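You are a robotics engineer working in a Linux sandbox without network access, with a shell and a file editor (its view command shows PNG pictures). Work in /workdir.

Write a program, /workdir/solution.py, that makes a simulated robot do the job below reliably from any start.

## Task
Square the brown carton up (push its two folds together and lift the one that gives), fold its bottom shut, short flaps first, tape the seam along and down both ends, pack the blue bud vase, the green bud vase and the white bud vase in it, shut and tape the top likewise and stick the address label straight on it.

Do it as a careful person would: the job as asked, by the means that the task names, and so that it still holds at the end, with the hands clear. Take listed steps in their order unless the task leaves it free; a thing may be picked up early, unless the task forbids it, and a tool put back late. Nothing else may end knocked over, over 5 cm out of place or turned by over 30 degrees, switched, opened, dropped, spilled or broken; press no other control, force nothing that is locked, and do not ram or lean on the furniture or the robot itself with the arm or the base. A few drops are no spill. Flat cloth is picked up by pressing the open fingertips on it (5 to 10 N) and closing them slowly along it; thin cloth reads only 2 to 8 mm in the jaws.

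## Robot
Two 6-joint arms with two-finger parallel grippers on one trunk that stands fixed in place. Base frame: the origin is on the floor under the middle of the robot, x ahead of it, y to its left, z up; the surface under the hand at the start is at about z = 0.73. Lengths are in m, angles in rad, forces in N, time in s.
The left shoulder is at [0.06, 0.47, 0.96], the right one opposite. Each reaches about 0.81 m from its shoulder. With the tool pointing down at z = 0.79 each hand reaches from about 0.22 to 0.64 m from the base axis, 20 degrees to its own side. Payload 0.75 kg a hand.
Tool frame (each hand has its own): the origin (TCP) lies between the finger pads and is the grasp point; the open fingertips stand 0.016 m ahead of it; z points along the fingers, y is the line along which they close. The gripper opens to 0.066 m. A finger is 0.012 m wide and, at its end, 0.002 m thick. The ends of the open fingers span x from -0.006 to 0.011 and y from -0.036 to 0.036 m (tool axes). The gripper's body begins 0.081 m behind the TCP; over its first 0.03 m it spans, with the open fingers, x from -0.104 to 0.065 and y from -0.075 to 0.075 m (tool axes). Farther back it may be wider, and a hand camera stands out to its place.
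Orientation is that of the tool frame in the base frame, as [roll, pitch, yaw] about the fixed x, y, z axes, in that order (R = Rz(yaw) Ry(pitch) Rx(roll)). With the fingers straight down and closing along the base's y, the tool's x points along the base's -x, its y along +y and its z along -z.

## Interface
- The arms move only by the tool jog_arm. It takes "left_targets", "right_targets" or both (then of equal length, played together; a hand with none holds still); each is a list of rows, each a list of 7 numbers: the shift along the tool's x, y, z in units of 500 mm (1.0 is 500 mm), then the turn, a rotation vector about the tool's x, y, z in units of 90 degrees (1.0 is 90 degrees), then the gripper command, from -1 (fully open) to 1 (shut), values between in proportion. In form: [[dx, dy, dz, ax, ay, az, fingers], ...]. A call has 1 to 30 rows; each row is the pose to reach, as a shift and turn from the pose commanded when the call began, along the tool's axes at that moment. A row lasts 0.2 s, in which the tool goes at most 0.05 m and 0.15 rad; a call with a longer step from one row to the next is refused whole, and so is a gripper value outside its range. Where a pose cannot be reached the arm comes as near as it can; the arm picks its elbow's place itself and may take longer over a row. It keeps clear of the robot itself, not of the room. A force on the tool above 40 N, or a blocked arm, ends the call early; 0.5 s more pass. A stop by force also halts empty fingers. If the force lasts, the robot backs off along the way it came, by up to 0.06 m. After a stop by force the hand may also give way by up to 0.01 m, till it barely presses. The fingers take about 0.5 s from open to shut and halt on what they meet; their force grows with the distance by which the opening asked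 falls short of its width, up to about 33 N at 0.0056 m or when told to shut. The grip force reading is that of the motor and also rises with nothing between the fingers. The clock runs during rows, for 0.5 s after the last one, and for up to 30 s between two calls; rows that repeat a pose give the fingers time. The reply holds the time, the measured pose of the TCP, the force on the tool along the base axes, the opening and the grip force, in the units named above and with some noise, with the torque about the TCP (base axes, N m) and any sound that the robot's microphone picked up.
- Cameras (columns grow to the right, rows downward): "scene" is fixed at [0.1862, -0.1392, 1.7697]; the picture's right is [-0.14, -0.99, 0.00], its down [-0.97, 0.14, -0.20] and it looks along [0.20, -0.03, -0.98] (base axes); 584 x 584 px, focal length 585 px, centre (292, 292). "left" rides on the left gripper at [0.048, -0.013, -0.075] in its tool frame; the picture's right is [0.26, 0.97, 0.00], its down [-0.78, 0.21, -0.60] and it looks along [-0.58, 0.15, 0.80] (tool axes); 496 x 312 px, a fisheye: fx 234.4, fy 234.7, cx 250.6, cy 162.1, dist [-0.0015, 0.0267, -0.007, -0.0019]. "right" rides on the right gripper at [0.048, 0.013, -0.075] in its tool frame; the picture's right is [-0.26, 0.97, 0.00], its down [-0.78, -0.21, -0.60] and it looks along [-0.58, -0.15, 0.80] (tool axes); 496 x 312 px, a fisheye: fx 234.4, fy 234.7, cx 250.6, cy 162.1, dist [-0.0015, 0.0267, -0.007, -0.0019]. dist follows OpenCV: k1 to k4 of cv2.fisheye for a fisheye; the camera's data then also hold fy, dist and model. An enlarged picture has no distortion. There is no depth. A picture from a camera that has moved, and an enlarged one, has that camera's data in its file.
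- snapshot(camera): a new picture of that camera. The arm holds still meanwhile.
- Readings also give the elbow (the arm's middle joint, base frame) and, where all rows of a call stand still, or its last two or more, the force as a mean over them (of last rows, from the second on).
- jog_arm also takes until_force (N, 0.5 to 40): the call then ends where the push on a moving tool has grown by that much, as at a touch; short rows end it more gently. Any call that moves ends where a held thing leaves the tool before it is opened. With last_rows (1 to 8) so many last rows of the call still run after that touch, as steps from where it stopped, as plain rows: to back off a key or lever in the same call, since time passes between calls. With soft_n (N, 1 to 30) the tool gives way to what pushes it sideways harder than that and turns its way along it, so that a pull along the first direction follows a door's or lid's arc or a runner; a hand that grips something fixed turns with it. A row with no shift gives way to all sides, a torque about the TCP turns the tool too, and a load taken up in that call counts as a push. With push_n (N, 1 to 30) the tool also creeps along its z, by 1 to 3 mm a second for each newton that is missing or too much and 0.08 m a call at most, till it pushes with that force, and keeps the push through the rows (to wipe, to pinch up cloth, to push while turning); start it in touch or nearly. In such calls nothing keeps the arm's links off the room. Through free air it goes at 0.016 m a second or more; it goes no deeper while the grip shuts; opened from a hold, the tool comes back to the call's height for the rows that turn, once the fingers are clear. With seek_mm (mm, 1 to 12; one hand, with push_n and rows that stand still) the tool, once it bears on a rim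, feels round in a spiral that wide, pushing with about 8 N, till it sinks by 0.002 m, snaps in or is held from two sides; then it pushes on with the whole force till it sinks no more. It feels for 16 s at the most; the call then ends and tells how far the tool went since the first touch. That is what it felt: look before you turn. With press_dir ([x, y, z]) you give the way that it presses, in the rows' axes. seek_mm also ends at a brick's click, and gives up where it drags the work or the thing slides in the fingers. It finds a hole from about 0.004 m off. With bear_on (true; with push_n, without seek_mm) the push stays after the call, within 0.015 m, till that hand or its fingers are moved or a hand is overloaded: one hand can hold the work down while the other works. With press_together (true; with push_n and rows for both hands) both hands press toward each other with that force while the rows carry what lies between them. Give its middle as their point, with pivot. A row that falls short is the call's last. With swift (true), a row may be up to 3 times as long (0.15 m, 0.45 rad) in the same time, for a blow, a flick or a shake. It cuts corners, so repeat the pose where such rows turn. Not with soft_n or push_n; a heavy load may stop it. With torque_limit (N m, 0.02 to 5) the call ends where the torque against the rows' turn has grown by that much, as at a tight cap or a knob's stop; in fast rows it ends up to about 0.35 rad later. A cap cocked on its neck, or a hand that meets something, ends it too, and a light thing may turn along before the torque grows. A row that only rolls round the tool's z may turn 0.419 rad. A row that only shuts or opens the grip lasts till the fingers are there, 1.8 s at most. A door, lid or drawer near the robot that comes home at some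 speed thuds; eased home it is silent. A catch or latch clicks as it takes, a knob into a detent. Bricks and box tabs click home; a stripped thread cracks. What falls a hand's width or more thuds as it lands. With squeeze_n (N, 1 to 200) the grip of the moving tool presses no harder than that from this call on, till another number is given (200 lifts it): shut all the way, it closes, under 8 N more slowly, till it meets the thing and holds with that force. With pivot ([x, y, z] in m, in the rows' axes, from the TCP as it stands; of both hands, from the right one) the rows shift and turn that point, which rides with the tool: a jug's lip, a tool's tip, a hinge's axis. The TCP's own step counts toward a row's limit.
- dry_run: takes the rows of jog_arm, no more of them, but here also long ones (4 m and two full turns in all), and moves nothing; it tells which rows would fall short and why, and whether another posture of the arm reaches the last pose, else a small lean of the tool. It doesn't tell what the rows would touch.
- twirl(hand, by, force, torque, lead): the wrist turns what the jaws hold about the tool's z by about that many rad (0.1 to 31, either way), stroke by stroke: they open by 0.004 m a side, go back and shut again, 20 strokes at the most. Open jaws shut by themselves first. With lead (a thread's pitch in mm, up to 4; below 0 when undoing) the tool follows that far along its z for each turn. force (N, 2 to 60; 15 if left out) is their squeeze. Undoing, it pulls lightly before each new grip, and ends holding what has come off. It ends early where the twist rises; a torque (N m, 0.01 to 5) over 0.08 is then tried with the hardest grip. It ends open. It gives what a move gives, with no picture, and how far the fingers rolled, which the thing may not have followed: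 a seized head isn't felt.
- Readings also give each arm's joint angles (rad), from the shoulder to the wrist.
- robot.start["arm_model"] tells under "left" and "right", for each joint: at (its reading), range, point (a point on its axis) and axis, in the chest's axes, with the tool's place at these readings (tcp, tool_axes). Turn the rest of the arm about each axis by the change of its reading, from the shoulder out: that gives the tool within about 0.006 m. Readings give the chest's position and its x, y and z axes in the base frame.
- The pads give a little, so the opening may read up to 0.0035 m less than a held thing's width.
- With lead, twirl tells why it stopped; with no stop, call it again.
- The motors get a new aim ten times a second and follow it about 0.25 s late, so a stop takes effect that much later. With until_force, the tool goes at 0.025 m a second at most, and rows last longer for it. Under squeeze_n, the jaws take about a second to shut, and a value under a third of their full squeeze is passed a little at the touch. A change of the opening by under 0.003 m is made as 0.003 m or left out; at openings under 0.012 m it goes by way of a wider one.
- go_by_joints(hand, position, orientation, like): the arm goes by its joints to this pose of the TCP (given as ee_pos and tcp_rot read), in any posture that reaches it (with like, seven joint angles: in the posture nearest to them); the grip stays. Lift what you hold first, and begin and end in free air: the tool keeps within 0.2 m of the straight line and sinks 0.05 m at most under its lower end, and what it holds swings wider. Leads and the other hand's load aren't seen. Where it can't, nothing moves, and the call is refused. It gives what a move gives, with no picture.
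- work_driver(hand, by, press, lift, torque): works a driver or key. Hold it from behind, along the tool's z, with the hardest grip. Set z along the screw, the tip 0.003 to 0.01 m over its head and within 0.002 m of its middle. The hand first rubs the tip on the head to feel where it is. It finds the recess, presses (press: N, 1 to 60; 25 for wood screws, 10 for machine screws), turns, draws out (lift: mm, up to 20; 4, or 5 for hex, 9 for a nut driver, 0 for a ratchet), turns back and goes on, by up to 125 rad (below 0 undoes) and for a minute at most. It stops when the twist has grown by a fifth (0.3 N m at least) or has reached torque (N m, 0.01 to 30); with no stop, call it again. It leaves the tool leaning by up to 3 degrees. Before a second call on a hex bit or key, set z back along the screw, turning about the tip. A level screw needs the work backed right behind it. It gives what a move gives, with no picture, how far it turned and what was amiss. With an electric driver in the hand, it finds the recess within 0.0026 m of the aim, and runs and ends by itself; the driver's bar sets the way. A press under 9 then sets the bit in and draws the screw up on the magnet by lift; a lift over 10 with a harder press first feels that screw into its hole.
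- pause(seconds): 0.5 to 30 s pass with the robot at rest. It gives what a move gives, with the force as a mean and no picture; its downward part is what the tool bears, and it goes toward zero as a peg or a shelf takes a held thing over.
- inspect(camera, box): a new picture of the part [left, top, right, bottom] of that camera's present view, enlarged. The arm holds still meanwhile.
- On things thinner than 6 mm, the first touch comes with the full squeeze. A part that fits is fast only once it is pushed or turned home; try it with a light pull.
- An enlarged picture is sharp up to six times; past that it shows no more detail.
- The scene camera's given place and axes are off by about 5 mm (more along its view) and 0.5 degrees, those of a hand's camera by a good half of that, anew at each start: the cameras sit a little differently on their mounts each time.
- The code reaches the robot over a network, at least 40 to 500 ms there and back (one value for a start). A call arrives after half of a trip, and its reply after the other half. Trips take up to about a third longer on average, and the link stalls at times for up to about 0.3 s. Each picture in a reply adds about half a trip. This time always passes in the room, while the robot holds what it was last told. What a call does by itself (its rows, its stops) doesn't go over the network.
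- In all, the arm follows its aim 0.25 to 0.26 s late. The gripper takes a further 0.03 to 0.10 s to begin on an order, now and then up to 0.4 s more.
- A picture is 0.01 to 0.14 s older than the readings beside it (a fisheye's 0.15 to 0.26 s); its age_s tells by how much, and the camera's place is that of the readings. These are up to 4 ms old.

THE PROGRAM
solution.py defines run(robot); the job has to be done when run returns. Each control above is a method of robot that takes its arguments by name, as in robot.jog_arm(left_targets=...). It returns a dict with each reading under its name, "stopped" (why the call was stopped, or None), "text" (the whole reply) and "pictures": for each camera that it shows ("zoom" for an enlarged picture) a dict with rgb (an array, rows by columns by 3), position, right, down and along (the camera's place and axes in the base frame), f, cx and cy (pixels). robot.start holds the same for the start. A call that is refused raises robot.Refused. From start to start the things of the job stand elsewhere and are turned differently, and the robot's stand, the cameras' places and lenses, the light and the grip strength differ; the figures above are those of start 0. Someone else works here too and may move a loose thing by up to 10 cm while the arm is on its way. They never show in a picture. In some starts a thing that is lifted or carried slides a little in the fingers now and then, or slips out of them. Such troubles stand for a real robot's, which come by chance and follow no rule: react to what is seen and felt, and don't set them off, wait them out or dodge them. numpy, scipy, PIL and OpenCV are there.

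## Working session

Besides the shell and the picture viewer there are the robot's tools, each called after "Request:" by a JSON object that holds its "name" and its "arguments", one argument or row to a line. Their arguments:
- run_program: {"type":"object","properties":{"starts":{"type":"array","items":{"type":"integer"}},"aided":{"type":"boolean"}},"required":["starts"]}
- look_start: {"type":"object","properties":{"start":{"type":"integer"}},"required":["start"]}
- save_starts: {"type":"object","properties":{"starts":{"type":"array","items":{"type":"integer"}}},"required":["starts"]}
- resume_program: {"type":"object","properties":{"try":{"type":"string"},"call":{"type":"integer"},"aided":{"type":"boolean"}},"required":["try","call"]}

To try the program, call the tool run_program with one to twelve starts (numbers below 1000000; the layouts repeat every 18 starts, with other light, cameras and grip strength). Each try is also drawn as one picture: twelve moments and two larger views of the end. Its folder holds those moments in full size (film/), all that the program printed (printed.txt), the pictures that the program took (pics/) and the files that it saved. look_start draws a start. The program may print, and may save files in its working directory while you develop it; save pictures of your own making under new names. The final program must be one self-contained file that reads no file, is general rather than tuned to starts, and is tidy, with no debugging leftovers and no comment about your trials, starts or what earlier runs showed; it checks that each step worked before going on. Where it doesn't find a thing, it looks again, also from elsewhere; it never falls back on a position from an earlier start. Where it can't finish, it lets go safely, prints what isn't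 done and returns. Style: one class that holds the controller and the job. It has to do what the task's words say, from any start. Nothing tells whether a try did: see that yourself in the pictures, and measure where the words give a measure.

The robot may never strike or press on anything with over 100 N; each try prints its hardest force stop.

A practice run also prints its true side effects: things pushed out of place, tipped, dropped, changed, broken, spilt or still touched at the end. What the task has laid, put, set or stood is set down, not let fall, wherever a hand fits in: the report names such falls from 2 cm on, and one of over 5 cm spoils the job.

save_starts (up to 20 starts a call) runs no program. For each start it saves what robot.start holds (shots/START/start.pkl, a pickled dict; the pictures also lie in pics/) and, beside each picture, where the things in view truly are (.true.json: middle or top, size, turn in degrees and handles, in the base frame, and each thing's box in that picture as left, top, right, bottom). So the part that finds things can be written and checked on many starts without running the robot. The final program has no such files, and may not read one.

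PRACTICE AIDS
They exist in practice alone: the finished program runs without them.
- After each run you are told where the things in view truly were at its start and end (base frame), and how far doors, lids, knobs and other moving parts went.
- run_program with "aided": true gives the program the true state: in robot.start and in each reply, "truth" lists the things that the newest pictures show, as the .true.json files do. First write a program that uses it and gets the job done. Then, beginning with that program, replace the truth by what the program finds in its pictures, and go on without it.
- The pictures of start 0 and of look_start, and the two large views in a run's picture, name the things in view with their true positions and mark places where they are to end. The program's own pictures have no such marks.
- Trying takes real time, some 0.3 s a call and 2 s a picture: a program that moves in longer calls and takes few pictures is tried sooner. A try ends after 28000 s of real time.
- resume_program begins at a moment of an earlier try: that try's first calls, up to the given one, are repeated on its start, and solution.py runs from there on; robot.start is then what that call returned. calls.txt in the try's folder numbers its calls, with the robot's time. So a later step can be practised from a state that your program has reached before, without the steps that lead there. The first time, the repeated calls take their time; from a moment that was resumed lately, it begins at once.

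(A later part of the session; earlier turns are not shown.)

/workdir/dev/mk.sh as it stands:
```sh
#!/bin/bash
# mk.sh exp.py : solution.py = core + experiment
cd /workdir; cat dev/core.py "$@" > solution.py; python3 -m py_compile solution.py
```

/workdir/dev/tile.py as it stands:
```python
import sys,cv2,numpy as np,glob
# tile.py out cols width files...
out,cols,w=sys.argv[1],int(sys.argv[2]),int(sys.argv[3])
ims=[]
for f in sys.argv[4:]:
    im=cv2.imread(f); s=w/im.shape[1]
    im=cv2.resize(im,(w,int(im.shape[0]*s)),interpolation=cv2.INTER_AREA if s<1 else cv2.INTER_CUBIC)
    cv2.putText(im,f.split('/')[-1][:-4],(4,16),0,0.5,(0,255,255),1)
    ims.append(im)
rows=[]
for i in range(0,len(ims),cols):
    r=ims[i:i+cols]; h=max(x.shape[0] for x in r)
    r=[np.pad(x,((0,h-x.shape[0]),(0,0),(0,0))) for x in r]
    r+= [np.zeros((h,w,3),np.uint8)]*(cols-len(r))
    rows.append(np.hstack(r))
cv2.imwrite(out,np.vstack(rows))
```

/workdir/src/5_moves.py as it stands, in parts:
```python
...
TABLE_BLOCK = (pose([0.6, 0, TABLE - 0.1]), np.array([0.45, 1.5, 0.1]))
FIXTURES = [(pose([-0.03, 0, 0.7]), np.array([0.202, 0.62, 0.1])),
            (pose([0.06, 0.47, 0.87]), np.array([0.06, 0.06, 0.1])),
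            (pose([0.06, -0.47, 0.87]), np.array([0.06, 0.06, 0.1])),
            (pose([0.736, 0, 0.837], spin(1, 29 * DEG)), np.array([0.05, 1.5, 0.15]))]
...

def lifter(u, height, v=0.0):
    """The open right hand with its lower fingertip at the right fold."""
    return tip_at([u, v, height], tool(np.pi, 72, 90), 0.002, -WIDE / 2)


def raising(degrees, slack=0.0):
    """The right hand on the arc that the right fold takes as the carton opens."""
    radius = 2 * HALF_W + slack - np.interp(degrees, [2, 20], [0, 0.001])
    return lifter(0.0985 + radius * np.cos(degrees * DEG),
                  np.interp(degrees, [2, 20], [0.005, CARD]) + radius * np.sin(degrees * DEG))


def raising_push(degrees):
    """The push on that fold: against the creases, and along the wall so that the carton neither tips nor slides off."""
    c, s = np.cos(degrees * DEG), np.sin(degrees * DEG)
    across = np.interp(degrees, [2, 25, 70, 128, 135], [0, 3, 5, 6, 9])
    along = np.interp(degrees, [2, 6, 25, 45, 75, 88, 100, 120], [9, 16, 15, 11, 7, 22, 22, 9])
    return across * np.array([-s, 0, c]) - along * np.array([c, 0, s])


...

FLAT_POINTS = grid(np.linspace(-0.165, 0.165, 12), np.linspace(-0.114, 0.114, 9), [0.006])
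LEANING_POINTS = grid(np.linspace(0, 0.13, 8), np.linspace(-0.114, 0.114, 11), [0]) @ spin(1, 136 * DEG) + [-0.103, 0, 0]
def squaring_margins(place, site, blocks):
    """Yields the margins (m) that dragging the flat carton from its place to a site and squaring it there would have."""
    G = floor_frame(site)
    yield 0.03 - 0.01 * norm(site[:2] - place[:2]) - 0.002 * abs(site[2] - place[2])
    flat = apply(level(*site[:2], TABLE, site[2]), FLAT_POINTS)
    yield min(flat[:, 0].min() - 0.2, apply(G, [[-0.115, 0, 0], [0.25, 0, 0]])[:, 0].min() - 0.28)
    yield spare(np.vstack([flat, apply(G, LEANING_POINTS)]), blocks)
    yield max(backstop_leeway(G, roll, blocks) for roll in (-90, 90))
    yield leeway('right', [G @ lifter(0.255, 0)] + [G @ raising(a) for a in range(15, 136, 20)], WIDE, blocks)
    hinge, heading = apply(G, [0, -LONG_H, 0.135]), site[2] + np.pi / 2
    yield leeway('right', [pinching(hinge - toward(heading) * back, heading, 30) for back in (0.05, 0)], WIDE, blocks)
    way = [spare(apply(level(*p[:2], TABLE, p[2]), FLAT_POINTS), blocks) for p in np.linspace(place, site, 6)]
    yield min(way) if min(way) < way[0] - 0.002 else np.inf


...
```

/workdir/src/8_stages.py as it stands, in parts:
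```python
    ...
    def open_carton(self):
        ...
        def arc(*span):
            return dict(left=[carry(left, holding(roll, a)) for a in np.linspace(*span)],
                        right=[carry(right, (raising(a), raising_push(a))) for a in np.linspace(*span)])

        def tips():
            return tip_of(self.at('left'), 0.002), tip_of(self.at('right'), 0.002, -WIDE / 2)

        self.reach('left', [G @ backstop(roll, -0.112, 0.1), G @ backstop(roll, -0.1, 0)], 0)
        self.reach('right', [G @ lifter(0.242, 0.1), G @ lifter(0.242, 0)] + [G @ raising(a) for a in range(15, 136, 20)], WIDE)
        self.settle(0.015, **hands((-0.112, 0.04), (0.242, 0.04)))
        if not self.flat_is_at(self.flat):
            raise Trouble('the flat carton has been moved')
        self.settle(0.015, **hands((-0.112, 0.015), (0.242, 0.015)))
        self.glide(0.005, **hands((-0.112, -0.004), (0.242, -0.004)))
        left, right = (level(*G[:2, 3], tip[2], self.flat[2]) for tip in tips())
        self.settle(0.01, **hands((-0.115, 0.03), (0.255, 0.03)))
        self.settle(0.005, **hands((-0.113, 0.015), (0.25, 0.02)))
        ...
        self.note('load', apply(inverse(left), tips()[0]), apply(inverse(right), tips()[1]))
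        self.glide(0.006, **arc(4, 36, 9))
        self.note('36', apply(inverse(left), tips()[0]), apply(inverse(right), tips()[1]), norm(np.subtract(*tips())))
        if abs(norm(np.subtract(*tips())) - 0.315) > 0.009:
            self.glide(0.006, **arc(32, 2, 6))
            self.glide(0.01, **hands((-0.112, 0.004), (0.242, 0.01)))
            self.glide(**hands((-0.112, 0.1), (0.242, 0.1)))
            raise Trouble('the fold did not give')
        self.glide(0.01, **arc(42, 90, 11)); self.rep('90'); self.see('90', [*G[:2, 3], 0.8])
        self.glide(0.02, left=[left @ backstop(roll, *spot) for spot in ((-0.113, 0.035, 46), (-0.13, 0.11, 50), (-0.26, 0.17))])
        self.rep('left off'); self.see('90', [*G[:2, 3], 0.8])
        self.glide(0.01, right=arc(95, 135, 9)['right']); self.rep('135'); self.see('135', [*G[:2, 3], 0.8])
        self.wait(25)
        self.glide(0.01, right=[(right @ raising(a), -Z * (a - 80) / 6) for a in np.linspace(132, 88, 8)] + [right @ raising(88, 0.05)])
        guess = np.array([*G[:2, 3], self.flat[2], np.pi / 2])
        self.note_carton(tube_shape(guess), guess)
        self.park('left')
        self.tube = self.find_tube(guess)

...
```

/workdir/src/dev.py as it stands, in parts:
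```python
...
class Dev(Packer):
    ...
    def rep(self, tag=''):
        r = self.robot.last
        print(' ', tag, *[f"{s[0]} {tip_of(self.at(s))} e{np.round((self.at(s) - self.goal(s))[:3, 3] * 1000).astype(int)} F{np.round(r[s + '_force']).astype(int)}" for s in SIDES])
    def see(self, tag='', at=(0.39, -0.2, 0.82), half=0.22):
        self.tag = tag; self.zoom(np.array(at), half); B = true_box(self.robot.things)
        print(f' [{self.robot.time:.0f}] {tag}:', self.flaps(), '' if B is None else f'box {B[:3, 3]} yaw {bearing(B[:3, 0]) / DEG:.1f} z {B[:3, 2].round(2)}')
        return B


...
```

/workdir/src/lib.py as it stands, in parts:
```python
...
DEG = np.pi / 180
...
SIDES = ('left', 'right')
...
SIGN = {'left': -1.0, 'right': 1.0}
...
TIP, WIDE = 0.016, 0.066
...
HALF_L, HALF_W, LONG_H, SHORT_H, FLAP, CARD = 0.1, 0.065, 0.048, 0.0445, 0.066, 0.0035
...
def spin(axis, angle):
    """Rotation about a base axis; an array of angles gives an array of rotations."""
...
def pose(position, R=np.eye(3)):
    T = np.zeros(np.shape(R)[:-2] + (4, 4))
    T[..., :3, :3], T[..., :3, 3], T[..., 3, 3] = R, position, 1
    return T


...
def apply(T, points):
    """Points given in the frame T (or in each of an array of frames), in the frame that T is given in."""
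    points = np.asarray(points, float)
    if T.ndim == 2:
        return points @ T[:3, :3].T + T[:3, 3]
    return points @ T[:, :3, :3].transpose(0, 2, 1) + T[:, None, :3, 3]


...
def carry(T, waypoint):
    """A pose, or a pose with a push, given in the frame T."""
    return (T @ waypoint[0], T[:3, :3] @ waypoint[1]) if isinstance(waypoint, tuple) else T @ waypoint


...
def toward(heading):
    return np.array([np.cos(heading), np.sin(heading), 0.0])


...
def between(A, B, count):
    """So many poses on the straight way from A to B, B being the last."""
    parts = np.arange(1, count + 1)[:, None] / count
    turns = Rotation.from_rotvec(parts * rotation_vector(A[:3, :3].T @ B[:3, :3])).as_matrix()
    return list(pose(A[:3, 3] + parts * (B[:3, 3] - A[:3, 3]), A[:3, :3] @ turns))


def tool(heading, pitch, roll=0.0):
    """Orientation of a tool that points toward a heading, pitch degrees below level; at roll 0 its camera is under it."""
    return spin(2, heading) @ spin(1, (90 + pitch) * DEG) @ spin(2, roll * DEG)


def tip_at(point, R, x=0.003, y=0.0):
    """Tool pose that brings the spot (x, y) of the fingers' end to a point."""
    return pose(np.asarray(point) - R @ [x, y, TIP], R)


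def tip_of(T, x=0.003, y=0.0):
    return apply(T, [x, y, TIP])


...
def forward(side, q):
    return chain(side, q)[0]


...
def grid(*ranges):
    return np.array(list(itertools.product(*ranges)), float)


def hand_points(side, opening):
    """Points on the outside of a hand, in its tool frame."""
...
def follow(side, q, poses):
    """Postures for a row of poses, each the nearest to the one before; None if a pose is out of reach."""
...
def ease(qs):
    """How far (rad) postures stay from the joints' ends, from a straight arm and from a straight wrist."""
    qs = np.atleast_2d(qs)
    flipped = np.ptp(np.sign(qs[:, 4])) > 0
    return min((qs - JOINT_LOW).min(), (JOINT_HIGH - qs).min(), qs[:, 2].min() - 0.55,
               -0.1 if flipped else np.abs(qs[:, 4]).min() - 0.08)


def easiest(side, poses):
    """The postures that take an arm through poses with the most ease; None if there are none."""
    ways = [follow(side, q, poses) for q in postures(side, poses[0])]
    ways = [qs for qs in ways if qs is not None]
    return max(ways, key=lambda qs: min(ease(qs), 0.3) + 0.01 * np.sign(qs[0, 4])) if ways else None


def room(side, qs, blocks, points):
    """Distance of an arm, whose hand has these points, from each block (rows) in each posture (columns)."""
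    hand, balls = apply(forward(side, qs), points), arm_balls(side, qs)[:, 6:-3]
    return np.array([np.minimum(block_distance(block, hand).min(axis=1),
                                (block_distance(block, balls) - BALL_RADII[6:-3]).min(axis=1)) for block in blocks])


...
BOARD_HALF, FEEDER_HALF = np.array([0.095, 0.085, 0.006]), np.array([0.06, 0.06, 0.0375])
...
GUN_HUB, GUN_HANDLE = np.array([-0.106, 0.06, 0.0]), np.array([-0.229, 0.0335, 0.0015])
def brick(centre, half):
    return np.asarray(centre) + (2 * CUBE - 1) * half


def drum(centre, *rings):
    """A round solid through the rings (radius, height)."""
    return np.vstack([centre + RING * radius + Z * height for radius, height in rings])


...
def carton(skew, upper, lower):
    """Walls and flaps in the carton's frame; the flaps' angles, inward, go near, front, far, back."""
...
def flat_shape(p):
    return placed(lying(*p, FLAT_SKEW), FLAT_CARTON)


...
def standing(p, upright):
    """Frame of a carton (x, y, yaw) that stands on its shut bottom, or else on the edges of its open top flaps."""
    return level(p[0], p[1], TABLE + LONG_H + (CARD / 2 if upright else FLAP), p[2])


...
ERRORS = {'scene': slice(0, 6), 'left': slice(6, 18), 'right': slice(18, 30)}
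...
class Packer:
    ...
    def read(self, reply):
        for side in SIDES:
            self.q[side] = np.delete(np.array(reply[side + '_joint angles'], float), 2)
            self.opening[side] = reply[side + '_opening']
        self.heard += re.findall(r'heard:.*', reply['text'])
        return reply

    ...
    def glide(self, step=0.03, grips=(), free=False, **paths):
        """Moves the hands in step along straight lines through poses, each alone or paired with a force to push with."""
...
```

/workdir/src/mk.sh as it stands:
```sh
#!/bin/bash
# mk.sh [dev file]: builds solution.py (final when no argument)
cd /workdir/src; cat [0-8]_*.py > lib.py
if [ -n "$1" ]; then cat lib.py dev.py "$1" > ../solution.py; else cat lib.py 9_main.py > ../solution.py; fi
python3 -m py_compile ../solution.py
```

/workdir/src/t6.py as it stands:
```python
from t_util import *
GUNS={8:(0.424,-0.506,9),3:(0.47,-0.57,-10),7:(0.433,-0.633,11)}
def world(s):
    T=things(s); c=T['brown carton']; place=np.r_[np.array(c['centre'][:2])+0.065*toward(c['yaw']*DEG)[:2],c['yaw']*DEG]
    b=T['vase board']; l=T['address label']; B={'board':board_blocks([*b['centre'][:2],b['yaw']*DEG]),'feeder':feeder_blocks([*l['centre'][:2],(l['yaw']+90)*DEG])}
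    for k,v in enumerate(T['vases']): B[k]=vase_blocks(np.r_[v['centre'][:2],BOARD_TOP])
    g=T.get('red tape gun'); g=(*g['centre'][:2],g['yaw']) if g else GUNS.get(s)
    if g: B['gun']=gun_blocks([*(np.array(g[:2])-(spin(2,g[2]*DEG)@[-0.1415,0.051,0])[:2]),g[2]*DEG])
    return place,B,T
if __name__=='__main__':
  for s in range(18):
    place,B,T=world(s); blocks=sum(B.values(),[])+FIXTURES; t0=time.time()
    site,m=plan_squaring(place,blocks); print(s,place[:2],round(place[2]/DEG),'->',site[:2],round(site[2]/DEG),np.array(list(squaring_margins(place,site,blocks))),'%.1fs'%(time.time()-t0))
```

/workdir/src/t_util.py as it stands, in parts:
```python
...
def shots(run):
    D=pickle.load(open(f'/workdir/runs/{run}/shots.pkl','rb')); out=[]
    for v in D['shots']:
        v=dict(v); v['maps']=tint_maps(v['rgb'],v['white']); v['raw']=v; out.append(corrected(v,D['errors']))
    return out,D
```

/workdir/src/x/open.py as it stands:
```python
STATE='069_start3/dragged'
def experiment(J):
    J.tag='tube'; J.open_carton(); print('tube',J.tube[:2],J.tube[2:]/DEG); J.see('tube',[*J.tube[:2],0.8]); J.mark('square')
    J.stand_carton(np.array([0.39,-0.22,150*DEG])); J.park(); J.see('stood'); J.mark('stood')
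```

View /workdir/view/a.png

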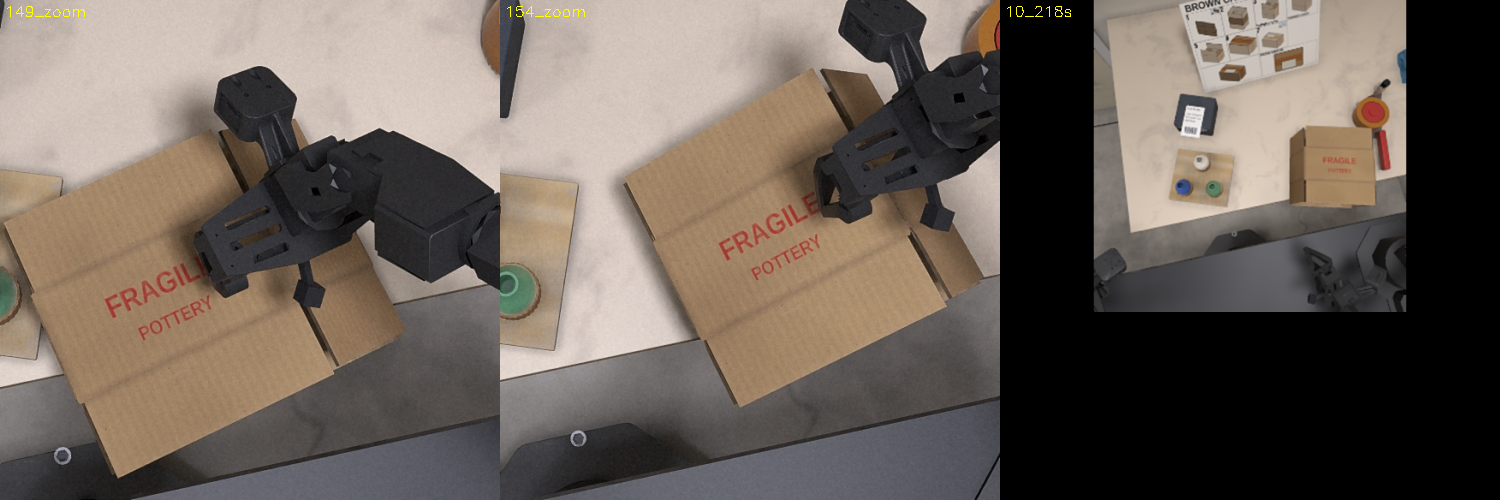

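```bash
cd /workdir/src && cat > t9.py <<'E'
from t_util import *
S,D=shots(sys.argv[1])
for s,how,q,o,F,tag,m in D['log'][int(sys.argv[2]):]:
    e=D['errors'][ERRORS[s]][:6]; T=forward(s,q+e); G=forward(s,o[0]+e)
    print(s,how,tip_of(T),np.round((T-G)[:3,3]*1000),np.round(F[:3]),np.round(o[2]))
for v in S[-4:]:
    print(v['camera'],[(t['name'][13:],t['centre'],t.get('now')) for t in v['truth'] if 'wall' in t['name'] or t['name']=='brown carton'])
E
python3 t9.py 074_start3 -9; cd ..; python3 dev/tile.py view/a.png 3 500 runs/074_start3/film/07* runs/074_start3/pics/157_right.png runs/074_start3/pics/161_right.png
```

```text
right jog [ 0.39  -0.406  0.823] [-4.  1.  3.] [  7. -15.   1.] [-3. 12. -5.]
left jog [ 0.332 -0.137  0.737] [ 2.  1. -4.] [  8. -14. -12.] [ 1. -4. -1.]
right jog [ 0.367 -0.304  0.874] [-2.  2.  1.] [ 0. -3. 12.] [ -1.   5. -22.]
left jog [0.293 0.011 0.901] [ 0. -2.  1.] [  7. -12.  -3.] [0. 0. 0.]
right jog [ 0.348 -0.224  0.837] [ 0. -7.  2.] [-10. -13.  23.] [ -0.   0. -13.]
right jog [ 0.37  -0.311  0.923] [-1.  0. -1.] [ 1.  2. -9.] [0. 0. 0.]
left joints [0.165 0.244 0.986] [-1. -0.  1.] [  7. -10.   3.] [0. 0. 0.]
right joints [ 0.322 -0.345  1.023] [-0.  0. -0.] [11.  1.  1.] [0. 0. 0.]
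right joints [ 0.147 -0.217  0.947] [-1.  1.  2.] [-2.  6.  1.] [0. 0. 0.]
scene [('', [0.349, -0.245, 0.732], None), ('back wall', [0.328, -0.155, 0.827], 45.0), ('right wall', [0.361, -0.298, 0.781], 135.1), ('left wall', [0.315, -0.101, 0.778], 135.1)]
scene [('', [0.369, -0.323, 0.768], None), ('back wall', [0.35, -0.249, 0.878], 76.3), ('right wall', [0.383, -0.378, 0.861], 103.7), ('left wall', [0.336, -0.194, 0.785], 103.7)]
right [('', [0.356, -0.359, 0.732], None), ('back wall', [0.35, -0.384, 0.863], 101.2), ('left wall', [0.378, -0.273, 0.798], 78.8), ('right wall', [0.328, -0.47, 0.797], 78.8)]
right [('', [0.356, -0.359, 0.732], None), ('back wall', [0.35, -0.384, 0.863], 101.2), ('left wall', [0.378, -0.273, 0.798], 78.8), ('right wall', [0.328, -0.47, 0.797], 78.8)]
```

View /workdir/view/a.png

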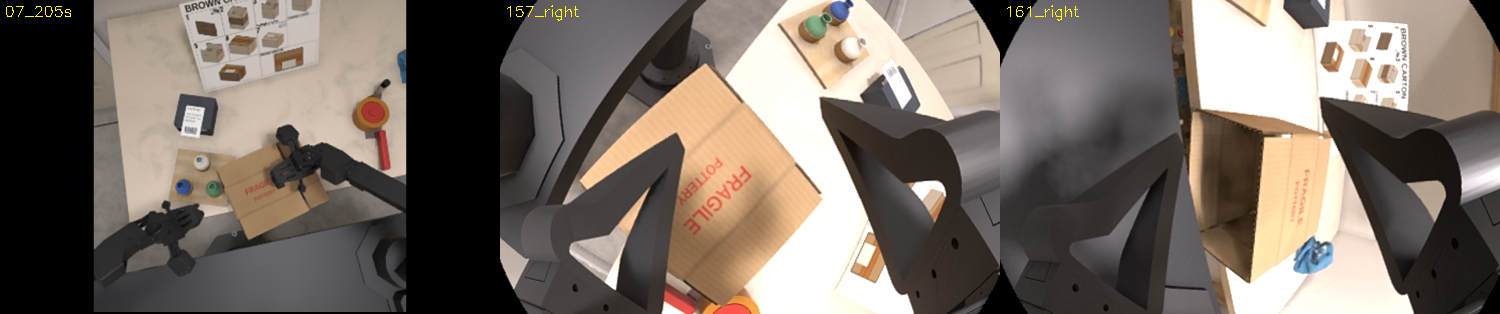

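```bash
cd /workdir/src && python3 - <<'E'
s=open('5_moves.py').read()
s=s.replace('''def lifter(u, height, v=0.0):
    """The open right hand with its lower fingertip at the right fold."""
    return tip_at([u, v, height], tool(np.pi, 72, 90), 0.002, -WIDE / 2)
''','''def lifter(u, height, pitch=72):
    """The open right hand with its lower fingertip at the right fold."""
    return tip_at([u, 0, height], tool(np.pi, pitch, 90), 0.002, -WIDE / 2)
''')
old=s[s.index('def raising('):s.index('def raising_push(')]
new='''def raising(degrees, pitch=72):
    """The right hand on the arc that the right fold takes as the carton opens."""
    radius = 2 * HALF_W - np.interp(degrees, [2, 20], [0, 0.001])
    height = np.interp(degrees, [2, 20], [0.005, CARD]) + radius * np.sin(degrees * DEG)
    return lifter(0.0985 + radius * np.cos(degrees * DEG), height, pitch)


def bending(degrees, gap=0.0):
    """Past square the fold would bite the finger in it, so the other finger goes on, on the upper wall."""
    spot = [0.033 + 2 * HALF_W * np.cos(degrees * DEG), 0, 2 * CARD + 2 * HALF_W * np.sin(degrees * DEG) + gap]
    return tip_at(spot, tool(np.pi, 96, 90), 0.002, WIDE / 2)


'''
s=s.replace(old,new)
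s=s.replace("np.interp(degrees, [2, 25, 70, 128, 135], [0, 3, 5, 6, 9])","np.interp(degrees, [2, 25, 70, 128, 135], [0, 3, 5, 6, 8])")
s=s.replace("[G @ lifter(0.255, 0)] + [G @ raising(a) for a in range(15, 136, 20)]","[G @ T for T in OPENING_POSES]")
s=s.replace("FLAT_POINTS = grid(","OPENING_POSES = [lifter(0.255, 0), *map(raising, (20, 45, 70, 90)), *map(bending, (90, 112, 135))]\nFLAT_POINTS = grid(")
open('5_moves.py','w').write(s)
s=open('8_stages.py').read()
s=s.replace("[G @ lifter(0.242, 0.1), G @ lifter(0.242, 0)] + [G @ raising(a) for a in range(15, 136, 20)]","[G @ T for T in [lifter(0.242, 0.1)] + OPENING_POSES]")
s=s.replace("        self.glide(0.01, **arc(42, 90, 11)); self.rep('90'); self.see('90', [*G[:2, 3], 0.8])\n","""        self.glide(0.01, **arc(42, 90, 11))
        self.glide(right=[carry(right, (T, raising_push(90))) for T in (raising(90, 87), bending(90))]); self.rep('90'); self.see('90', [*G[:2, 3], 0.8])
""")
s=s.replace("right=arc(95, 135, 9)['right'])","right=[carry(right, (bending(a), raising_push(a))) for a in range(95, 136, 5)])")
s=s.replace("[(right @ raising(a), -Z * (a - 80) / 6) for a in np.linspace(132, 88, 8)] + [right @ raising(88, 0.05)]","[(right @ bending(a), -Z * (a - 85) / 6) for a in range(130, 89, -5)] + [right @ bending(90, 0.05)]")
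open('8_stages.py','w').write(s)
E
./mk.sh x/open.py
```

```text
(no output)
```

Request:
{"name": "resume_program", "arguments": {
  "try": "069_start3",
  "call": 105,
  "aided": true
}}

```text
start 3: the program ran to its end; ended at 244 s after 43 calls; force stops 0; side effects: none; picture: runs/075_start3/film.png
truly, at the start (base frame, m): bud vase middle [0.38, 0.05, 0.777], turned 71.0 degrees; brown carton inside top [0.447, -0.244, 0.798], turned -109.0 degrees; bud vase middle [0.356, -0.044, 0.777], turned 71.0 degrees; bud vase middle [0.447, -0.019, 0.777], turned 71.0 degrees; address label middle [0.59, 0.017, 0.805], turned -110.0 degrees; brown carton back bottom flap middle [0.368, -0.354, 0.74], turned to 0.0 degrees (shut 90.0, open 0.0); brown carton back wall middle [0.445, -0.38, 0.74], turned to 178.0 degrees (shut 90.0, open 0.0); brown carton front bottom flap middle [0.41, -0.231, 0.732], turned to 0.0 degrees (shut 90.0, open 0.0); brown carton left bottom flap middle [0.425, -0.199, 0.738], turned to 0.0 degrees (shut 90.0, open 0.0); brown carton left wall middle [0.498, -0.224, 0.738], turned to 2.0 degrees (shut 90.0, open 0.0); brown carton back top flap middle [0.522, -0.407, 0.74], turned to 0.0 degrees (shut 90.0, open 0.0); brown carton front top flap middle [0.564, -0.284, 0.732], turned to 0.0 degrees (shut 90.0, open 0.0); brown carton left top flap middle [0.571, -0.249, 0.738], turned to 0.0 degrees (shut 90.0, open 0.0); vase board middle [0.405, -0.01, 0.736], turned -109.0 degrees; red tape gun middle [0.47, -0.57, 0.759], turned -10.0 degrees
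truly, at the end (base frame, m): brown carton middle [0.352, -0.274, 0.844], turned -30.0 degrees; bud vase middle [0.393, 0.086, 0.777], turned 71.0 degrees; brown carton inside top [0.385, -0.216, 0.886], turned -30.0 degrees; bud vase middle [0.369, -0.007, 0.777], turned 71.0 degrees; bud vase middle [0.46, 0.017, 0.777], turned 71.0 degrees; address label middle [0.59, 0.017, 0.805], turned -110.0 degrees; brown carton left bottom flap middle [0.296, -0.165, 0.921], turned to -0.0 degrees (shut 90.0, open 0.0); brown carton front bottom flap middle [0.352, -0.274, 0.925], turned to 0.0 degrees (shut 90.0, open 0.0); brown carton left wall middle [0.296, -0.165, 0.844], turned to 90.3 degrees (shut 90.0, open 0.0); brown carton back bottom flap middle [0.419, -0.155, 0.925], turned to -6.6 degrees (shut 90.0, open 0.0); brown carton left top flap middle [0.296, -0.165, 0.767], turned to -0.0 degrees (shut 90.0, open 0.0); brown carton front top flap middle [0.352, -0.274, 0.763], turned to 1.4 degrees (shut 90.0, open 0.0); brown carton back wall middle [0.417, -0.158, 0.844], turned to 89.7 degrees (shut 90.0, open 0.0); brown carton right bottom flap middle [0.473, -0.267, 0.921], turned to 0.0 degrees (shut 90.0, open 0.0); brown carton right wall middle [0.473, -0.267, 0.844], turned to 90.3 degrees (shut 90.0, open 0.0); brown carton back top flap middle [0.417, -0.159, 0.763], turned to 1.5 degrees (shut 90.0, open 0.0)
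truly, parts that move: brown carton back bottom flap turns from 90 (shut) to 0 (open) degrees: 0 at the start, -22.4 to 0 on the way, -6.6 at the end; brown carton back wall turns from 90 (shut) to 0 (open) degrees: 178 at the start, 45 to 178 on the way, 89.7 at the end; brown carton front bottom flap turns from 90 (shut) to 0 (open) degrees: 0 at the start, 0 to 0.2 on the way, 0 at the end; brown carton left bottom flap turns from 90 (shut) to 0 (open) degrees: 0 at the start, 0 to 0 on the way, -0 at the end; brown carton left wall turns from 90 (shut) to 0 (open) degrees: 2 at the start, 2 to 135.1 on the way, 90.3 at the end; brown carton back top flap turns from 90 (shut) to 0 (open) degrees: 0 at the start, 0 to 1.5 on the way, 1.5 at the end; brown carton front top flap turns from 90 (shut) to 0 (open) degrees: 0 at the start, 0 to 1.4 on the way, 1.4 at the end; brown carton left top flap turns from 90 (shut) to 0 (open) degrees: 0 at the start, 0 to 0 on the way, -0 at the end
   touch [-0.105 -0.     0.   ] [0.229 0.001 0.011]
   load [-0.104 -0.     0.   ] [ 0.225 -0.001  0.01 ]
   36 [-0.104 -0.     0.   ] [ 0.2   -0.002  0.082] 0.31445030222840487
  90 l [ 0.331 -0.137  0.738] e[ 1  1 -3] F[ 6 -8 -4] r [ 0.365 -0.295  0.87 ] e[-3  8 -1] F[-7 -6 21]
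 [173] 90: bbf=0.0 btf=0.0 bw=86.0 fbf=0.2 ftf=0.1 lbf=0.0 ltf=0.0 lw=94.0 rbf=0.0 rw=94.0 box [ 0.346 -0.233  0.799] yaw -77.3 z [0.98 0.22 0.  ]
  left off l [0.293 0.013 0.903] e[0 0 3] F[  6 -11  -4] r [ 0.364 -0.295  0.87 ] e[-4  8 -1] F[-6 -3 21]
 [176] 90: bbf=0.0 btf=0.0 bw=85.6 fbf=0.2 ftf=0.1 lbf=0.0 ltf=0.0 lw=94.4 rbf=0.0 rw=94.4 box [ 0.346 -0.233  0.799] yaw -77.2 z [0.98 0.22 0.  ]
  135 l [0.292 0.014 0.902] e[-1  1  2] F[  5 -10  -3] r [ 0.347 -0.223  0.834] e[ 0 -8  1] F[ -9 -15  21]
 [181] 135: bbf=0.0 btf=0.0 bw=45.0 fbf=0.2 ftf=0.1 ltf=0.0 lw=135.1 rbf=0.0 rtf=0.0 rw=135.1 box [ 0.337 -0.201  0.777] yaw -77.4 z [0.97 0.23 0.04]
tube [ 0.35  -0.242] [-76.652  92.684]
 [223] tube: bbf=0.0 btf=0.0 bw=87.8 fbf=0.2 lbf=-0.0 ltf=-0.0 lw=92.2 rbf=0.0 rtf=0.0 rw=92.2 box [ 0.346 -0.241  0.799] yaw -76.7 z [0.97 0.23 0.  ]
MARK square call 137 t 224.3
   pinch 0.0034
 [243] stood: bbf=-6.6 btf=1.5 bw=89.7 fbf=0.0 ftf=1.4 lbf=-0.0 ltf=-0.0 lw=90.3 rbf=0.0 rw=90.3 box [ 0.384 -0.216  0.844] yaw -29.7 z [-0.  0. -1.]
MARK stood call 148 t 244.0
end 244.0 calls 148 real 47
```

```bash
cd /workdir
cd src && cat >> 5_moves.py <<'E'


# Flaps, tape and turning over; all in the frame of the standing carton. A waypoint is a pose and a push.

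NEAR, FRONT, FAR, BACK = range(4)
STRADDLE, TWO_TIPS = 0.034, 0.044


def on_flap(flap, degrees, radius, gap):
    """A spot over a flap's outer face, and the push there that bends the flap so far."""
    out, c, s = toward(flap * np.pi / 2), np.cos(degrees * DEG), np.sin(degrees * DEG)
    half, height, width = (HALF_W, LONG_H, 1) if flap % 2 else (HALF_L, SHORT_H, 0.65)
    face, moment = out * c + Z * s, width * np.interp(degrees, [-30, 0, 25, 90, 135], [-0.22, 0, 0.21, 0.35, 0.45])
    spot = out * (half + CARD / 2) + Z * height + (Z * c - out * s) * radius + face * (CARD / 2 + gap)
    return spot, -face * moment / radius


def spreading(side, degrees):
    """A half open hand astride a long flap, its inner finger on the flap."""
    flap, R = (BACK, tool(np.pi, 45)) if side == 'left' else (FRONT, tool(0, 70))
    spot, push = on_flap(flap, degrees, 0.047, -CARD)
    return tip_at(spot + 0.03 * X, R, y=-STRADDLE / 2), push * (degrees < 0)


def folding_short(side, degrees, gap=0.0):
    if side == 'right':
        return tucking(FAR, degrees, gap, np.interp(degrees, [0, 90], [62, 90]))
    spot, push = on_flap(NEAR, degrees, 0.045, gap + 0.003)
    return tip_at(spot, tool(np.pi, 40)), push


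def tucking(flap, degrees, gap=0.0, pitch=90):
    """The shut right hand, upright between the long flaps, on a short one."""
    spot, push = on_flap(flap, degrees, 0.043, gap + 0.0015)
    return tip_at(spot - 0.002 * Y, tool(0, pitch, 90)), push * [degrees < 100, 1, np.interp(degrees, [90, 135], [1, 2])]


def folding_long(side, degrees, gap=0.0):
    flap, R = (BACK, tool(135 * DEG, 38)) if side == 'left' else (FRONT, tool(-90 * DEG, 38))
    spot, push = on_flap(flap, degrees, 0.05, gap + 0.003)
    return tip_at(spot + 0.03 * X, R), push


def holding_down(height, force=0):
    """The left hand with a fingertip on each long flap, so high above their shut place."""
    return tip_at([0.05, 0, LONG_H + CARD / 2 + height], tool(np.pi, 40), 0.007), -Z * force


def steadying(height, force=0):
    """The left hand on the back flap, out of the tape gun's way."""
    return tip_at([0.03, -0.05, LONG_H + CARD / 2 + height], tool(130 * DEG, 38), 0.007), -Z * force


def clamping(side, y, z, gap=0.0, force=0):
    """A shut hand on an end wall."""
    R = tool(-192 * DEG, 48) if side == 'left' else tool(-32 * DEG, 50)
    return tip_at([-SIGN[side] * (HALF_L + CARD + gap), y, z], R, -0.001), SIGN[side] * force * X


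GUN_GRASP = pose([-0.185, 0.0335, -0.009], tool(0, 57, 180))
GUN_POINTS = np.vstack([drum(GUN_HUB, (0.055, -0.028), (0.055, 0.028))[::2], grid((0.012, -0.03), (-0.012, 0.03), (-0.028, 0.028)),
                        grid((-0.2, -0.25, -0.3), (0.022, 0.045), (-0.015, 0.015))])


def gun_at(x, height, degrees, y=0.0):
    """The upright gun, its roller so high above the long hinges and its handle so far above the way ahead."""
    nose = -np.cos(degrees * DEG) * X - np.sin(degrees * DEG) * Z
    return pose([x, y, LONG_H + height], np.column_stack([nose, np.cross(Y, nose), Y]))
E
cat > t10.py <<'E'
from t6 import *
def stages(up):
    P=lambda ws:[w[0] if isinstance(w,tuple) else w for w in ws]
    d={}
    for s in SIDES:
        d['spread '+s[0]]=(s,P([spreading(s,18),spreading(s,-28)]),STRADDLE)
        d['short '+s[0]]=(s,P([folding_short(s,0,0.03),folding_short(s,45),folding_short(s,95)]+([tucking(FAR,135),tucking(NEAR,40),tucking(NEAR,135)] if s=='right' else [])),0)
        d['long '+s[0]]=(s,P([folding_long(s,-10,0.02),folding_long(s,45),folding_long(s,90)]),0)
        if not up: d['clamp '+s[0]]=(s,P([clamping(s,0,0.02,0.03),clamping(s,0,-0.06,0.02),clamping(s,0,-0.06),clamping(s,0,0.015)]),0)
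    d['hold']=('left',P([holding_down(0.05),holding_down(0),steadying(0)]),TWO_TIPS)
    d['tape']=('right',[gun_at(*a)@GUN_GRASP for a in((-0.124,-0.035,108),(-0.124,0.025,100),(-0.097,0.014,85),(0,0.014,80),(0.095,0.014,55),(0.122,0.014,40),(0.1155,-0.044,30),(0.19,0.04,45))],0.02)
    return d
if __name__=='__main__':
  for site in([0.39,-0.2,150],[0.41,-0.2,150],[0.41,-0.22,150],[0.43,-0.2,150],[0.41,-0.2,135],[0.41,-0.2,165],[0.41,-0.16,150]):
    for up in(0,1):
        B=standing([site[0],site[1],site[2]*DEG],up); out=[]
        for k,(s,Ps,w) in stages(up).items():
            qs=easiest(s,[B@T for T in Ps]); out.append(f"{k} "+('--' if qs is None else '%.2f/%.0f'%(ease(qs),1000*room(s,qs,FIXTURES+[TABLE_BLOCK],hand_points(s,w)).min())))
        print(site,up,'|'.join(out))
  for s in range(18):
    place,Bk,T=world(s); print(s,'%.3f %.3f'%(np.vstack(flat_shape(place))[:,0].min(), apply(Bk['board'][0][0],brick(0*Z,BOARD_HALF))[:,0].min()),end='; ')
E
./mk.sh x/open.py; python3 t10.py
```

```text
[0.39, -0.2, 150] 0 spread l 0.28/104|short l 0.22/105|long l 0.35/100|clamp l 0.29/17|spread r 0.81/146|short r 0.21/109|long r 0.34/100|clamp r 0.39/49|hold -0.02/100|tape -0.10/114
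[0.39, -0.2, 150] 1 spread l 0.33/102|short l 0.16/69|long l 0.24/95|spread r 0.75/139|short r 0.36/66|long r 0.30/66|hold -0.10/80|tape -0.10/50
[0.41, -0.2, 150] 0 spread l 0.19/101|short l 0.15/103|long l 0.35/97|clamp l 0.27/32|spread r 0.78/142|short r -0.09/104|long r 0.36/115|clamp r 0.33/49|hold --|tape -0.10/114
[0.41, -0.2, 150] 1 spread l 0.29/99|short l 0.13/78|long l 0.25/93|spread r 0.74/136|short r 0.15/66|long r 0.37/84|hold -0.10/92|tape -0.10/50
[0.41, -0.22, 150] 0 spread l -0.11/96|short l --|long l 0.23/94|clamp l 0.20/32|spread r 0.75/145|short r 0.01/106|long r 0.41/114|clamp r 0.34/49|hold --|tape -0.10/114
[0.41, -0.22, 150] 1 spread l 0.09/96|short l -0.12/78|long l 0.17/91|spread r 0.69/138|short r 0.21/66|long r 0.38/83|hold --|tape -0.10/50
[0.43, -0.2, 150] 0 spread l 0.08/97|short l 0.07/100|long l 0.30/94|clamp l 0.25/49|spread r 0.75/139|short r --|long r 0.38/126|clamp r 0.26/36|hold --|tape -0.10/110
[0.43, -0.2, 150] 1 spread l 0.22/96|short l 0.10/85|long l 0.21/91|spread r 0.73/132|short r --|long r 0.43/98|hold -0.10/90|tape -0.10/50
[0.41, -0.2, 135] 0 spread l 0.25/99|short l 0.38/105|long l 0.15/90|clamp l 0.16/49|spread r 0.89/146|short r 0.47/118|long r 0.03/86|clamp r 0.50/49|hold 0.09/88|tape 0.27/114
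[0.41, -0.2, 135] 1 spread l 0.32/97|short l 0.29/91|long l 0.15/88|spread r 0.98/139|short r 0.49/66|long r 0.28/47|hold -0.10/86|tape 0.04/50
[0.41, -0.2, 165] 0 spread l --|short l --|long l 0.22/100|clamp l 0.05/14|spread r 0.54/138|short r --|long r 0.63/145|clamp r 0.06/39|hold --|tape -0.10/91
[0.41, -0.2, 165] 1 spread l 0.04/99|short l --|long l 0.07/97|spread r 0.50/132|short r --|long r 0.57/99|hold --|tape -0.10/50
[0.41, -0.16, 150] 0 spread l 0.52/109|short l 0.41/109|long l 0.32/103|clamp l 0.36/32|spread r 0.78/137|short r --|long r 0.27/117|clamp r 0.30/49|hold -0.10/103|tape -0.10/114
[0.41, -0.16, 150] 1 spread l 0.45/105|short l 0.31/78|long l 0.22/97|spread r 0.83/130|short r -0.04/66|long r 0.35/86|hold -0.10/96|tape -0.10/50
0 0.292 0.273; 1 0.248 0.297; 2 0.365 0.336; 3 0.306 0.294; 4 0.278 0.297; 5 0.256 0.275; 6 0.346 0.245; 7 0.219 0.282; 8 0.275 0.270; 9 0.295 0.263; 10 0.232 0.236; 11 0.243 0.243; 12 0.212 0.226; 13 0.299 0.258; 14 0.360 0.266; 15 0.317 0.231; 16 0.234 0.250; 17 0.347 0.308; 
```

```bash
cd /workdir/src && python3 - <<'E'
s=open('5_moves.py').read()
old=s[s.index('def folding_long('):s.index('def clamping(')]
new='''def folding_long(side, degrees, gap=0.0):
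    flap, R = (BACK, tool(135 * DEG, 40)) if side == 'left' else (FRONT, tool(-90 * DEG, 33))
    spot, push = on_flap(flap, degrees, 0.05, gap + 0.003)
    return tip_at(spot + 0.02 * X, R), push


def holding_down(opening, roll, force, y=-0.017, gap=0.0):
    """The left hand with one fingertip on the shut back flap; opened and rolled level, the other is on the front flap."""
    return tip_at([0.02, y, LONG_H + CARD / 2 + gap], tool(135 * DEG, 40, roll), 0.007, opening / 2), -Z * force


'''
s=s.replace(old,new).replace("STRADDLE, TWO_TIPS = 0.034, 0.044","STRADDLE, TWO_TIPS = 0.034, 0.05")
open('5_moves.py','w').write(s)
s=open('t10.py').read()
s=s.replace("P([holding_down(0.05),holding_down(0),steadying(0)])","P([holding_down(0,0,0),holding_down(TWO_TIPS,10,0),holding_down(TWO_TIPS,0,0),holding_down(0,0,0,-0.052)])")
s=s.replace("qs=easiest(s,[B@T for T in Ps]);","Ps=[Ps[0]]+sum([between(a,b,3) for a,b in zip(Ps,Ps[1:])],[]); qs=easiest(s,[B@T for T in Ps]);")
s=s.replace("[0.39,-0.2,150],[0.41,-0.2,150],[0.41,-0.22,150],[0.43,-0.2,150],[0.41,-0.2,135],[0.41,-0.2,165],[0.41,-0.16,150]","[0.39,-0.2,150],[0.41,-0.2,142],[0.41,-0.22,142],[0.43,-0.22,135],[0.41,-0.22,135],[0.41,-0.24,135],[0.41,-0.22,125]")
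s=s[:s.index("  for s in range(18)")]
s+="        if site[2]in(150,142) and site[1]==-0.2: print(qs[::3])\n"
open('t10.py','w').write(s)
E
./mk.sh x/open.py; python3 t10.py; python3 -c "
from lib import *
print(apply(holding_down(0.05,10,0)[0],[0.007,-0.025,0.016]),apply(holding_down(0.05,0,0)[0],[0.007,-0.025,0.016]))"
```

```text
[0.39, -0.2, 150] 0 spread l 0.28/104|short l 0.22/105|long l 0.34/97|clamp l 0.29/17|spread r 0.81/146|short r 0.21/109|long r 0.44/93|clamp r 0.39/49|hold 0.33/97|tape 0.23/114
[[ 0.02   0.418  1.436  1.093  1.134 -1.279]
 [ 0.067  0.257  1.43   0.994  1.107 -1.198]
 [ 0.231 -0.01   1.779  0.952  0.79  -1.359]
 [ 0.543 -0.257  2.043  0.735  0.502 -1.096]
 [ 1.388 -0.289  2.195 -1.243  0.652  0.829]
 [ 1.676 -0.086  2.156 -1.451  0.991  0.988]
 [ 1.747  0.176  2.223 -1.643  1.127  1.245]
 [ 1.796 -0.049  1.957 -1.289  1.093  0.886]]
[0.39, -0.2, 150] 1 spread l 0.33/102|short l 0.16/69|long l 0.25/94|spread r 0.75/139|short r 0.36/66|long r 0.37/65|hold 0.24/93|tape -0.10/50
[[ 0.02   0.498  1.533  1.176  1.059 -1.46 ]
 [ 0.067  0.303  1.581  1.09   1.007 -1.393]
 [ 0.231  0.053  1.926  1.154  0.685 -1.631]
 [ 0.543 -0.184  2.199  1.139  0.363 -1.538]
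 [ 1.388 -0.183  2.333  1.567 -0.612 -1.904]
 [ 1.676  0.048  2.255  1.536 -0.981 -1.874]
 [ 1.747  0.366  2.248  1.401 -1.153 -1.662]
 [ 1.796  0.045  2.081  1.736 -1.044 -2.013]]
[0.41, -0.2, 142] 0 spread l 0.25/100|short l 0.33/104|long l 0.15/91|clamp l 0.28/49|spread r 0.84/144|short r 0.26/112|long r 0.30/84|clamp r 0.42/49|hold 0.12/91|tape 0.24/114
[[-0.015  0.361  1.527  1.117  1.03  -1.263]
 [ 0.041  0.205  1.503  0.983  1.    -1.147]
 [ 0.236 -0.03   1.803  0.888  0.675 -1.235]
 [ 0.58  -0.223  2.011  0.48   0.401 -0.771]
 [ 1.346 -0.147  2.057 -1.25   0.739  0.879]
 [ 1.583  0.061  1.978 -1.414  1.036  0.959]
 [ 1.642  0.297  2.028 -1.583  1.149  1.163]
 [ 1.683  0.106  1.764 -1.267  1.128  0.855]]
[0.41, -0.2, 142] 1 spread l 0.32/98|short l 0.23/83|long l 0.15/89|spread r 0.87/138|short r 0.40/66|long r 0.36/52|hold 0.14/88|tape -0.10/50
[[-0.015  0.446  1.623  1.225  0.959 -1.461]
 [ 0.041  0.255  1.652  1.106  0.9   -1.359]
 [ 0.236  0.034  1.95   1.143  0.562 -1.546]
 [ 0.58  -0.151  2.165  0.943  0.224 -1.255]
 [ 1.346 -0.049  2.187  1.633 -0.695 -1.921]
 [ 1.583  0.179  2.071  1.6   -1.016 -1.937]
 [ 1.642  0.461  2.051  1.475 -1.159 -1.774]
 [ 1.683  0.189  1.885  1.776 -1.077 -2.067]]
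[0.41, -0.22, 142] 0 spread l 0.00/96|short l 0.16/101|long l --|clamp l 0.27/49|spread r 0.83/147|short r 0.30/113|long r 0.35/84|clamp r 0.43/49|hold --|tape 0.23/114
[0.41, -0.22, 142] 1 spread l 0.17/95|short l 0.14/83|long l -0.04/87|spread r 0.83/139|short r 0.42/66|long r 0.34/52|hold -0.09/87|tape -0.10/50
[0.43, -0.22, 135] 0 spread l --|short l 0.23/99|long l --|clamp l 0.22/49|spread r 0.86/144|short r 0.33/101|long r 0.23/82|clamp r 0.45/49|hold --|tape 0.28/114
[0.43, -0.22, 135] 1 spread l 0.03/91|short l 0.17/92|long l --|spread r 0.94/138|short r 0.43/66|long r 0.35/47|hold --|tape -0.10/50
[0.41, -0.22, 135] 0 spread l 0.01/95|short l 0.30/102|long l --|clamp l 0.21/49|spread r 0.88/148|short r 0.47/119|long r 0.21/67|clamp r 0.50/49|hold --|tape 0.28/114
[0.41, -0.22, 135] 1 spread l 0.17/94|short l 0.21/91|long l --|spread r 0.95/139|short r 0.51/66|long r 0.29/28|hold --|tape -0.10/50
[0.41, -0.24, 135] 0 spread l --|short l 0.08/99|long l --|clamp l 0.24/49|spread r 0.88/150|short r 0.47/119|long r 0.25/67|clamp r 0.50/49|hold --|tape 0.29/114
[0.41, -0.24, 135] 1 spread l --|short l 0.10/91|long l --|spread r 0.90/139|short r 0.52/66|long r 0.27/28|hold --|tape -0.10/50
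[0.41, -0.22, 125] 0 spread l -0.11/90|short l 0.28/101|long l --|clamp l 0.14/49|spread r 0.96/150|short r 0.61/125|long r 0.12/60|clamp r 0.60/49|hold --|tape 0.28/115
[0.41, -0.22, 125] 1 spread l 0.09/90|short l 0.15/92|long l --|spread r 0.93/138|short r 0.63/66|long r 0.29/22|hold --|tape 0.05/51
[0.05876454 0.01387189 0.04309889] [0.05535534 0.01835534 0.04975   ]
```

```bash
cd /workdir/src && cat > t11.py <<'E'
from t6 import *
def way(sched,lean,H=GUN_GRASP):
    Ps=[]
    for x,e in sched:
        G=gun_at(x,0.014,e); G[:3,:3]=spin(0,lean*DEG)@G[:3,:3]; Ps.append(G@H)
    return [Ps[0]]+sum([between(a,b,25) for a,b in zip(Ps,Ps[1:])],[])
for site in([0.39,-0.2,150],[0.41,-0.2,145],[0.41,-0.18,145],[0.39,-0.22,145],[0.41,-0.2,135]):
  B=standing([site[0],site[1],site[2]*DEG],1)
  for name,sched in dict(old=((-0.097,85),(0,80),(0.095,55),(0.122,40)),high=((-0.097,85),(0.095,85),(0.122,40)),low=((-0.097,85),(-0.01,80),(-0.005,50),(0.095,45),(0.122,40))).items():
    out=[]
    for lean,p in((0,57),(6,57),(0,53),(5,53),(-6,57)):
        qs=follow('right',np.array([0,0,1.6,1.1,1,-1.4]),[B@T for T in way(sched,lean,pose([-0.185,0.0335,-0.009],tool(0,p,180)))]); k=np.abs(qs[:,4]).argmin()
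        out.append('%.2f@%d q4 %.1f'%(qs[k,4],k,qs[-1,3]))
    print(site,name,out)
E
python3 t11.py
```

```text
[0.39, -0.2, 150] old ['0.06@35 q4 -1.6', '0.22@35 q4 -1.5', '0.17@34 q4 -1.5', '0.30@34 q4 -1.4', '0.11@35 q4 4.6']
[0.39, -0.2, 150] high ['0.10@29 q4 -1.6', '0.25@29 q4 -1.5', '0.21@29 q4 -1.5', '0.33@29 q4 -1.4', '0.07@28 q4 4.6']
[0.39, -0.2, 150] low ['0.02@37 q4 1.5', '0.15@38 q4 -1.5', '0.11@37 q4 -1.5', '0.24@38 q4 -1.4', '0.18@37 q4 4.6']
[0.41, -0.2, 145] old ['0.07@33 q4 -1.6', '0.23@33 q4 -1.4', '0.18@32 q4 -1.5', '0.32@33 q4 -1.4', '0.10@32 q4 4.6']
[0.41, -0.2, 145] high ['0.11@27 q4 -1.6', '0.27@28 q4 -1.4', '0.22@28 q4 -1.5', '0.35@28 q4 -1.4', '0.06@27 q4 4.6']
[0.41, -0.2, 145] low ['0.03@35 q4 -1.6', '0.19@36 q4 -1.4', '0.14@35 q4 -1.5', '0.27@36 q4 -1.4', '0.15@34 q4 4.6']
[0.41, -0.18, 145] old ['0.08@31 q4 -1.6', '0.25@32 q4 -1.4', '0.19@31 q4 -1.5', '0.33@32 q4 -1.3', '0.09@31 q4 4.6']
[0.41, -0.18, 145] high ['0.12@27 q4 -1.6', '0.28@27 q4 -1.4', '0.23@27 q4 -1.5', '0.36@27 q4 -1.3', '0.05@26 q4 4.6']
[0.41, -0.18, 145] low ['0.04@34 q4 -1.6', '0.21@35 q4 -1.4', '0.16@34 q4 -1.5', '0.29@35 q4 -1.3', '0.13@33 q4 4.6']
[0.39, -0.22, 145] old ['0.08@33 q4 -1.6', '0.23@33 q4 -1.4', '0.19@32 q4 -1.5', '0.31@32 q4 -1.4', '0.09@33 q4 4.6']
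[0.39, -0.22, 145] high ['0.12@27 q4 -1.6', '0.27@28 q4 -1.4', '0.23@27 q4 -1.5', '0.35@28 q4 -1.4', '0.04@27 q4 4.6']
[0.39, -0.22, 145] low ['0.03@35 q4 -1.6', '0.18@36 q4 -1.4', '0.14@35 q4 -1.5', '0.27@36 q4 -1.4', '0.14@35 q4 4.6']
[0.41, -0.2, 135] old ['0.12@26 q4 -1.5', '0.28@27 q4 -1.3', '0.23@26 q4 -1.4', '0.37@26 q4 -1.3', '0.06@26 q4 4.7']
[0.41, -0.2, 135] high ['0.13@19 q4 -1.5', '0.30@19 q4 -1.3', '0.24@18 q4 -1.4', '0.38@18 q4 -1.3', '0.04@19 q4 4.7']
[0.41, -0.2, 135] low ['0.11@28 q4 -1.5', '0.27@29 q4 -1.3', '0.22@28 q4 -1.4', '0.35@29 q4 -1.3', '0.07@27 q4 4.7']
```

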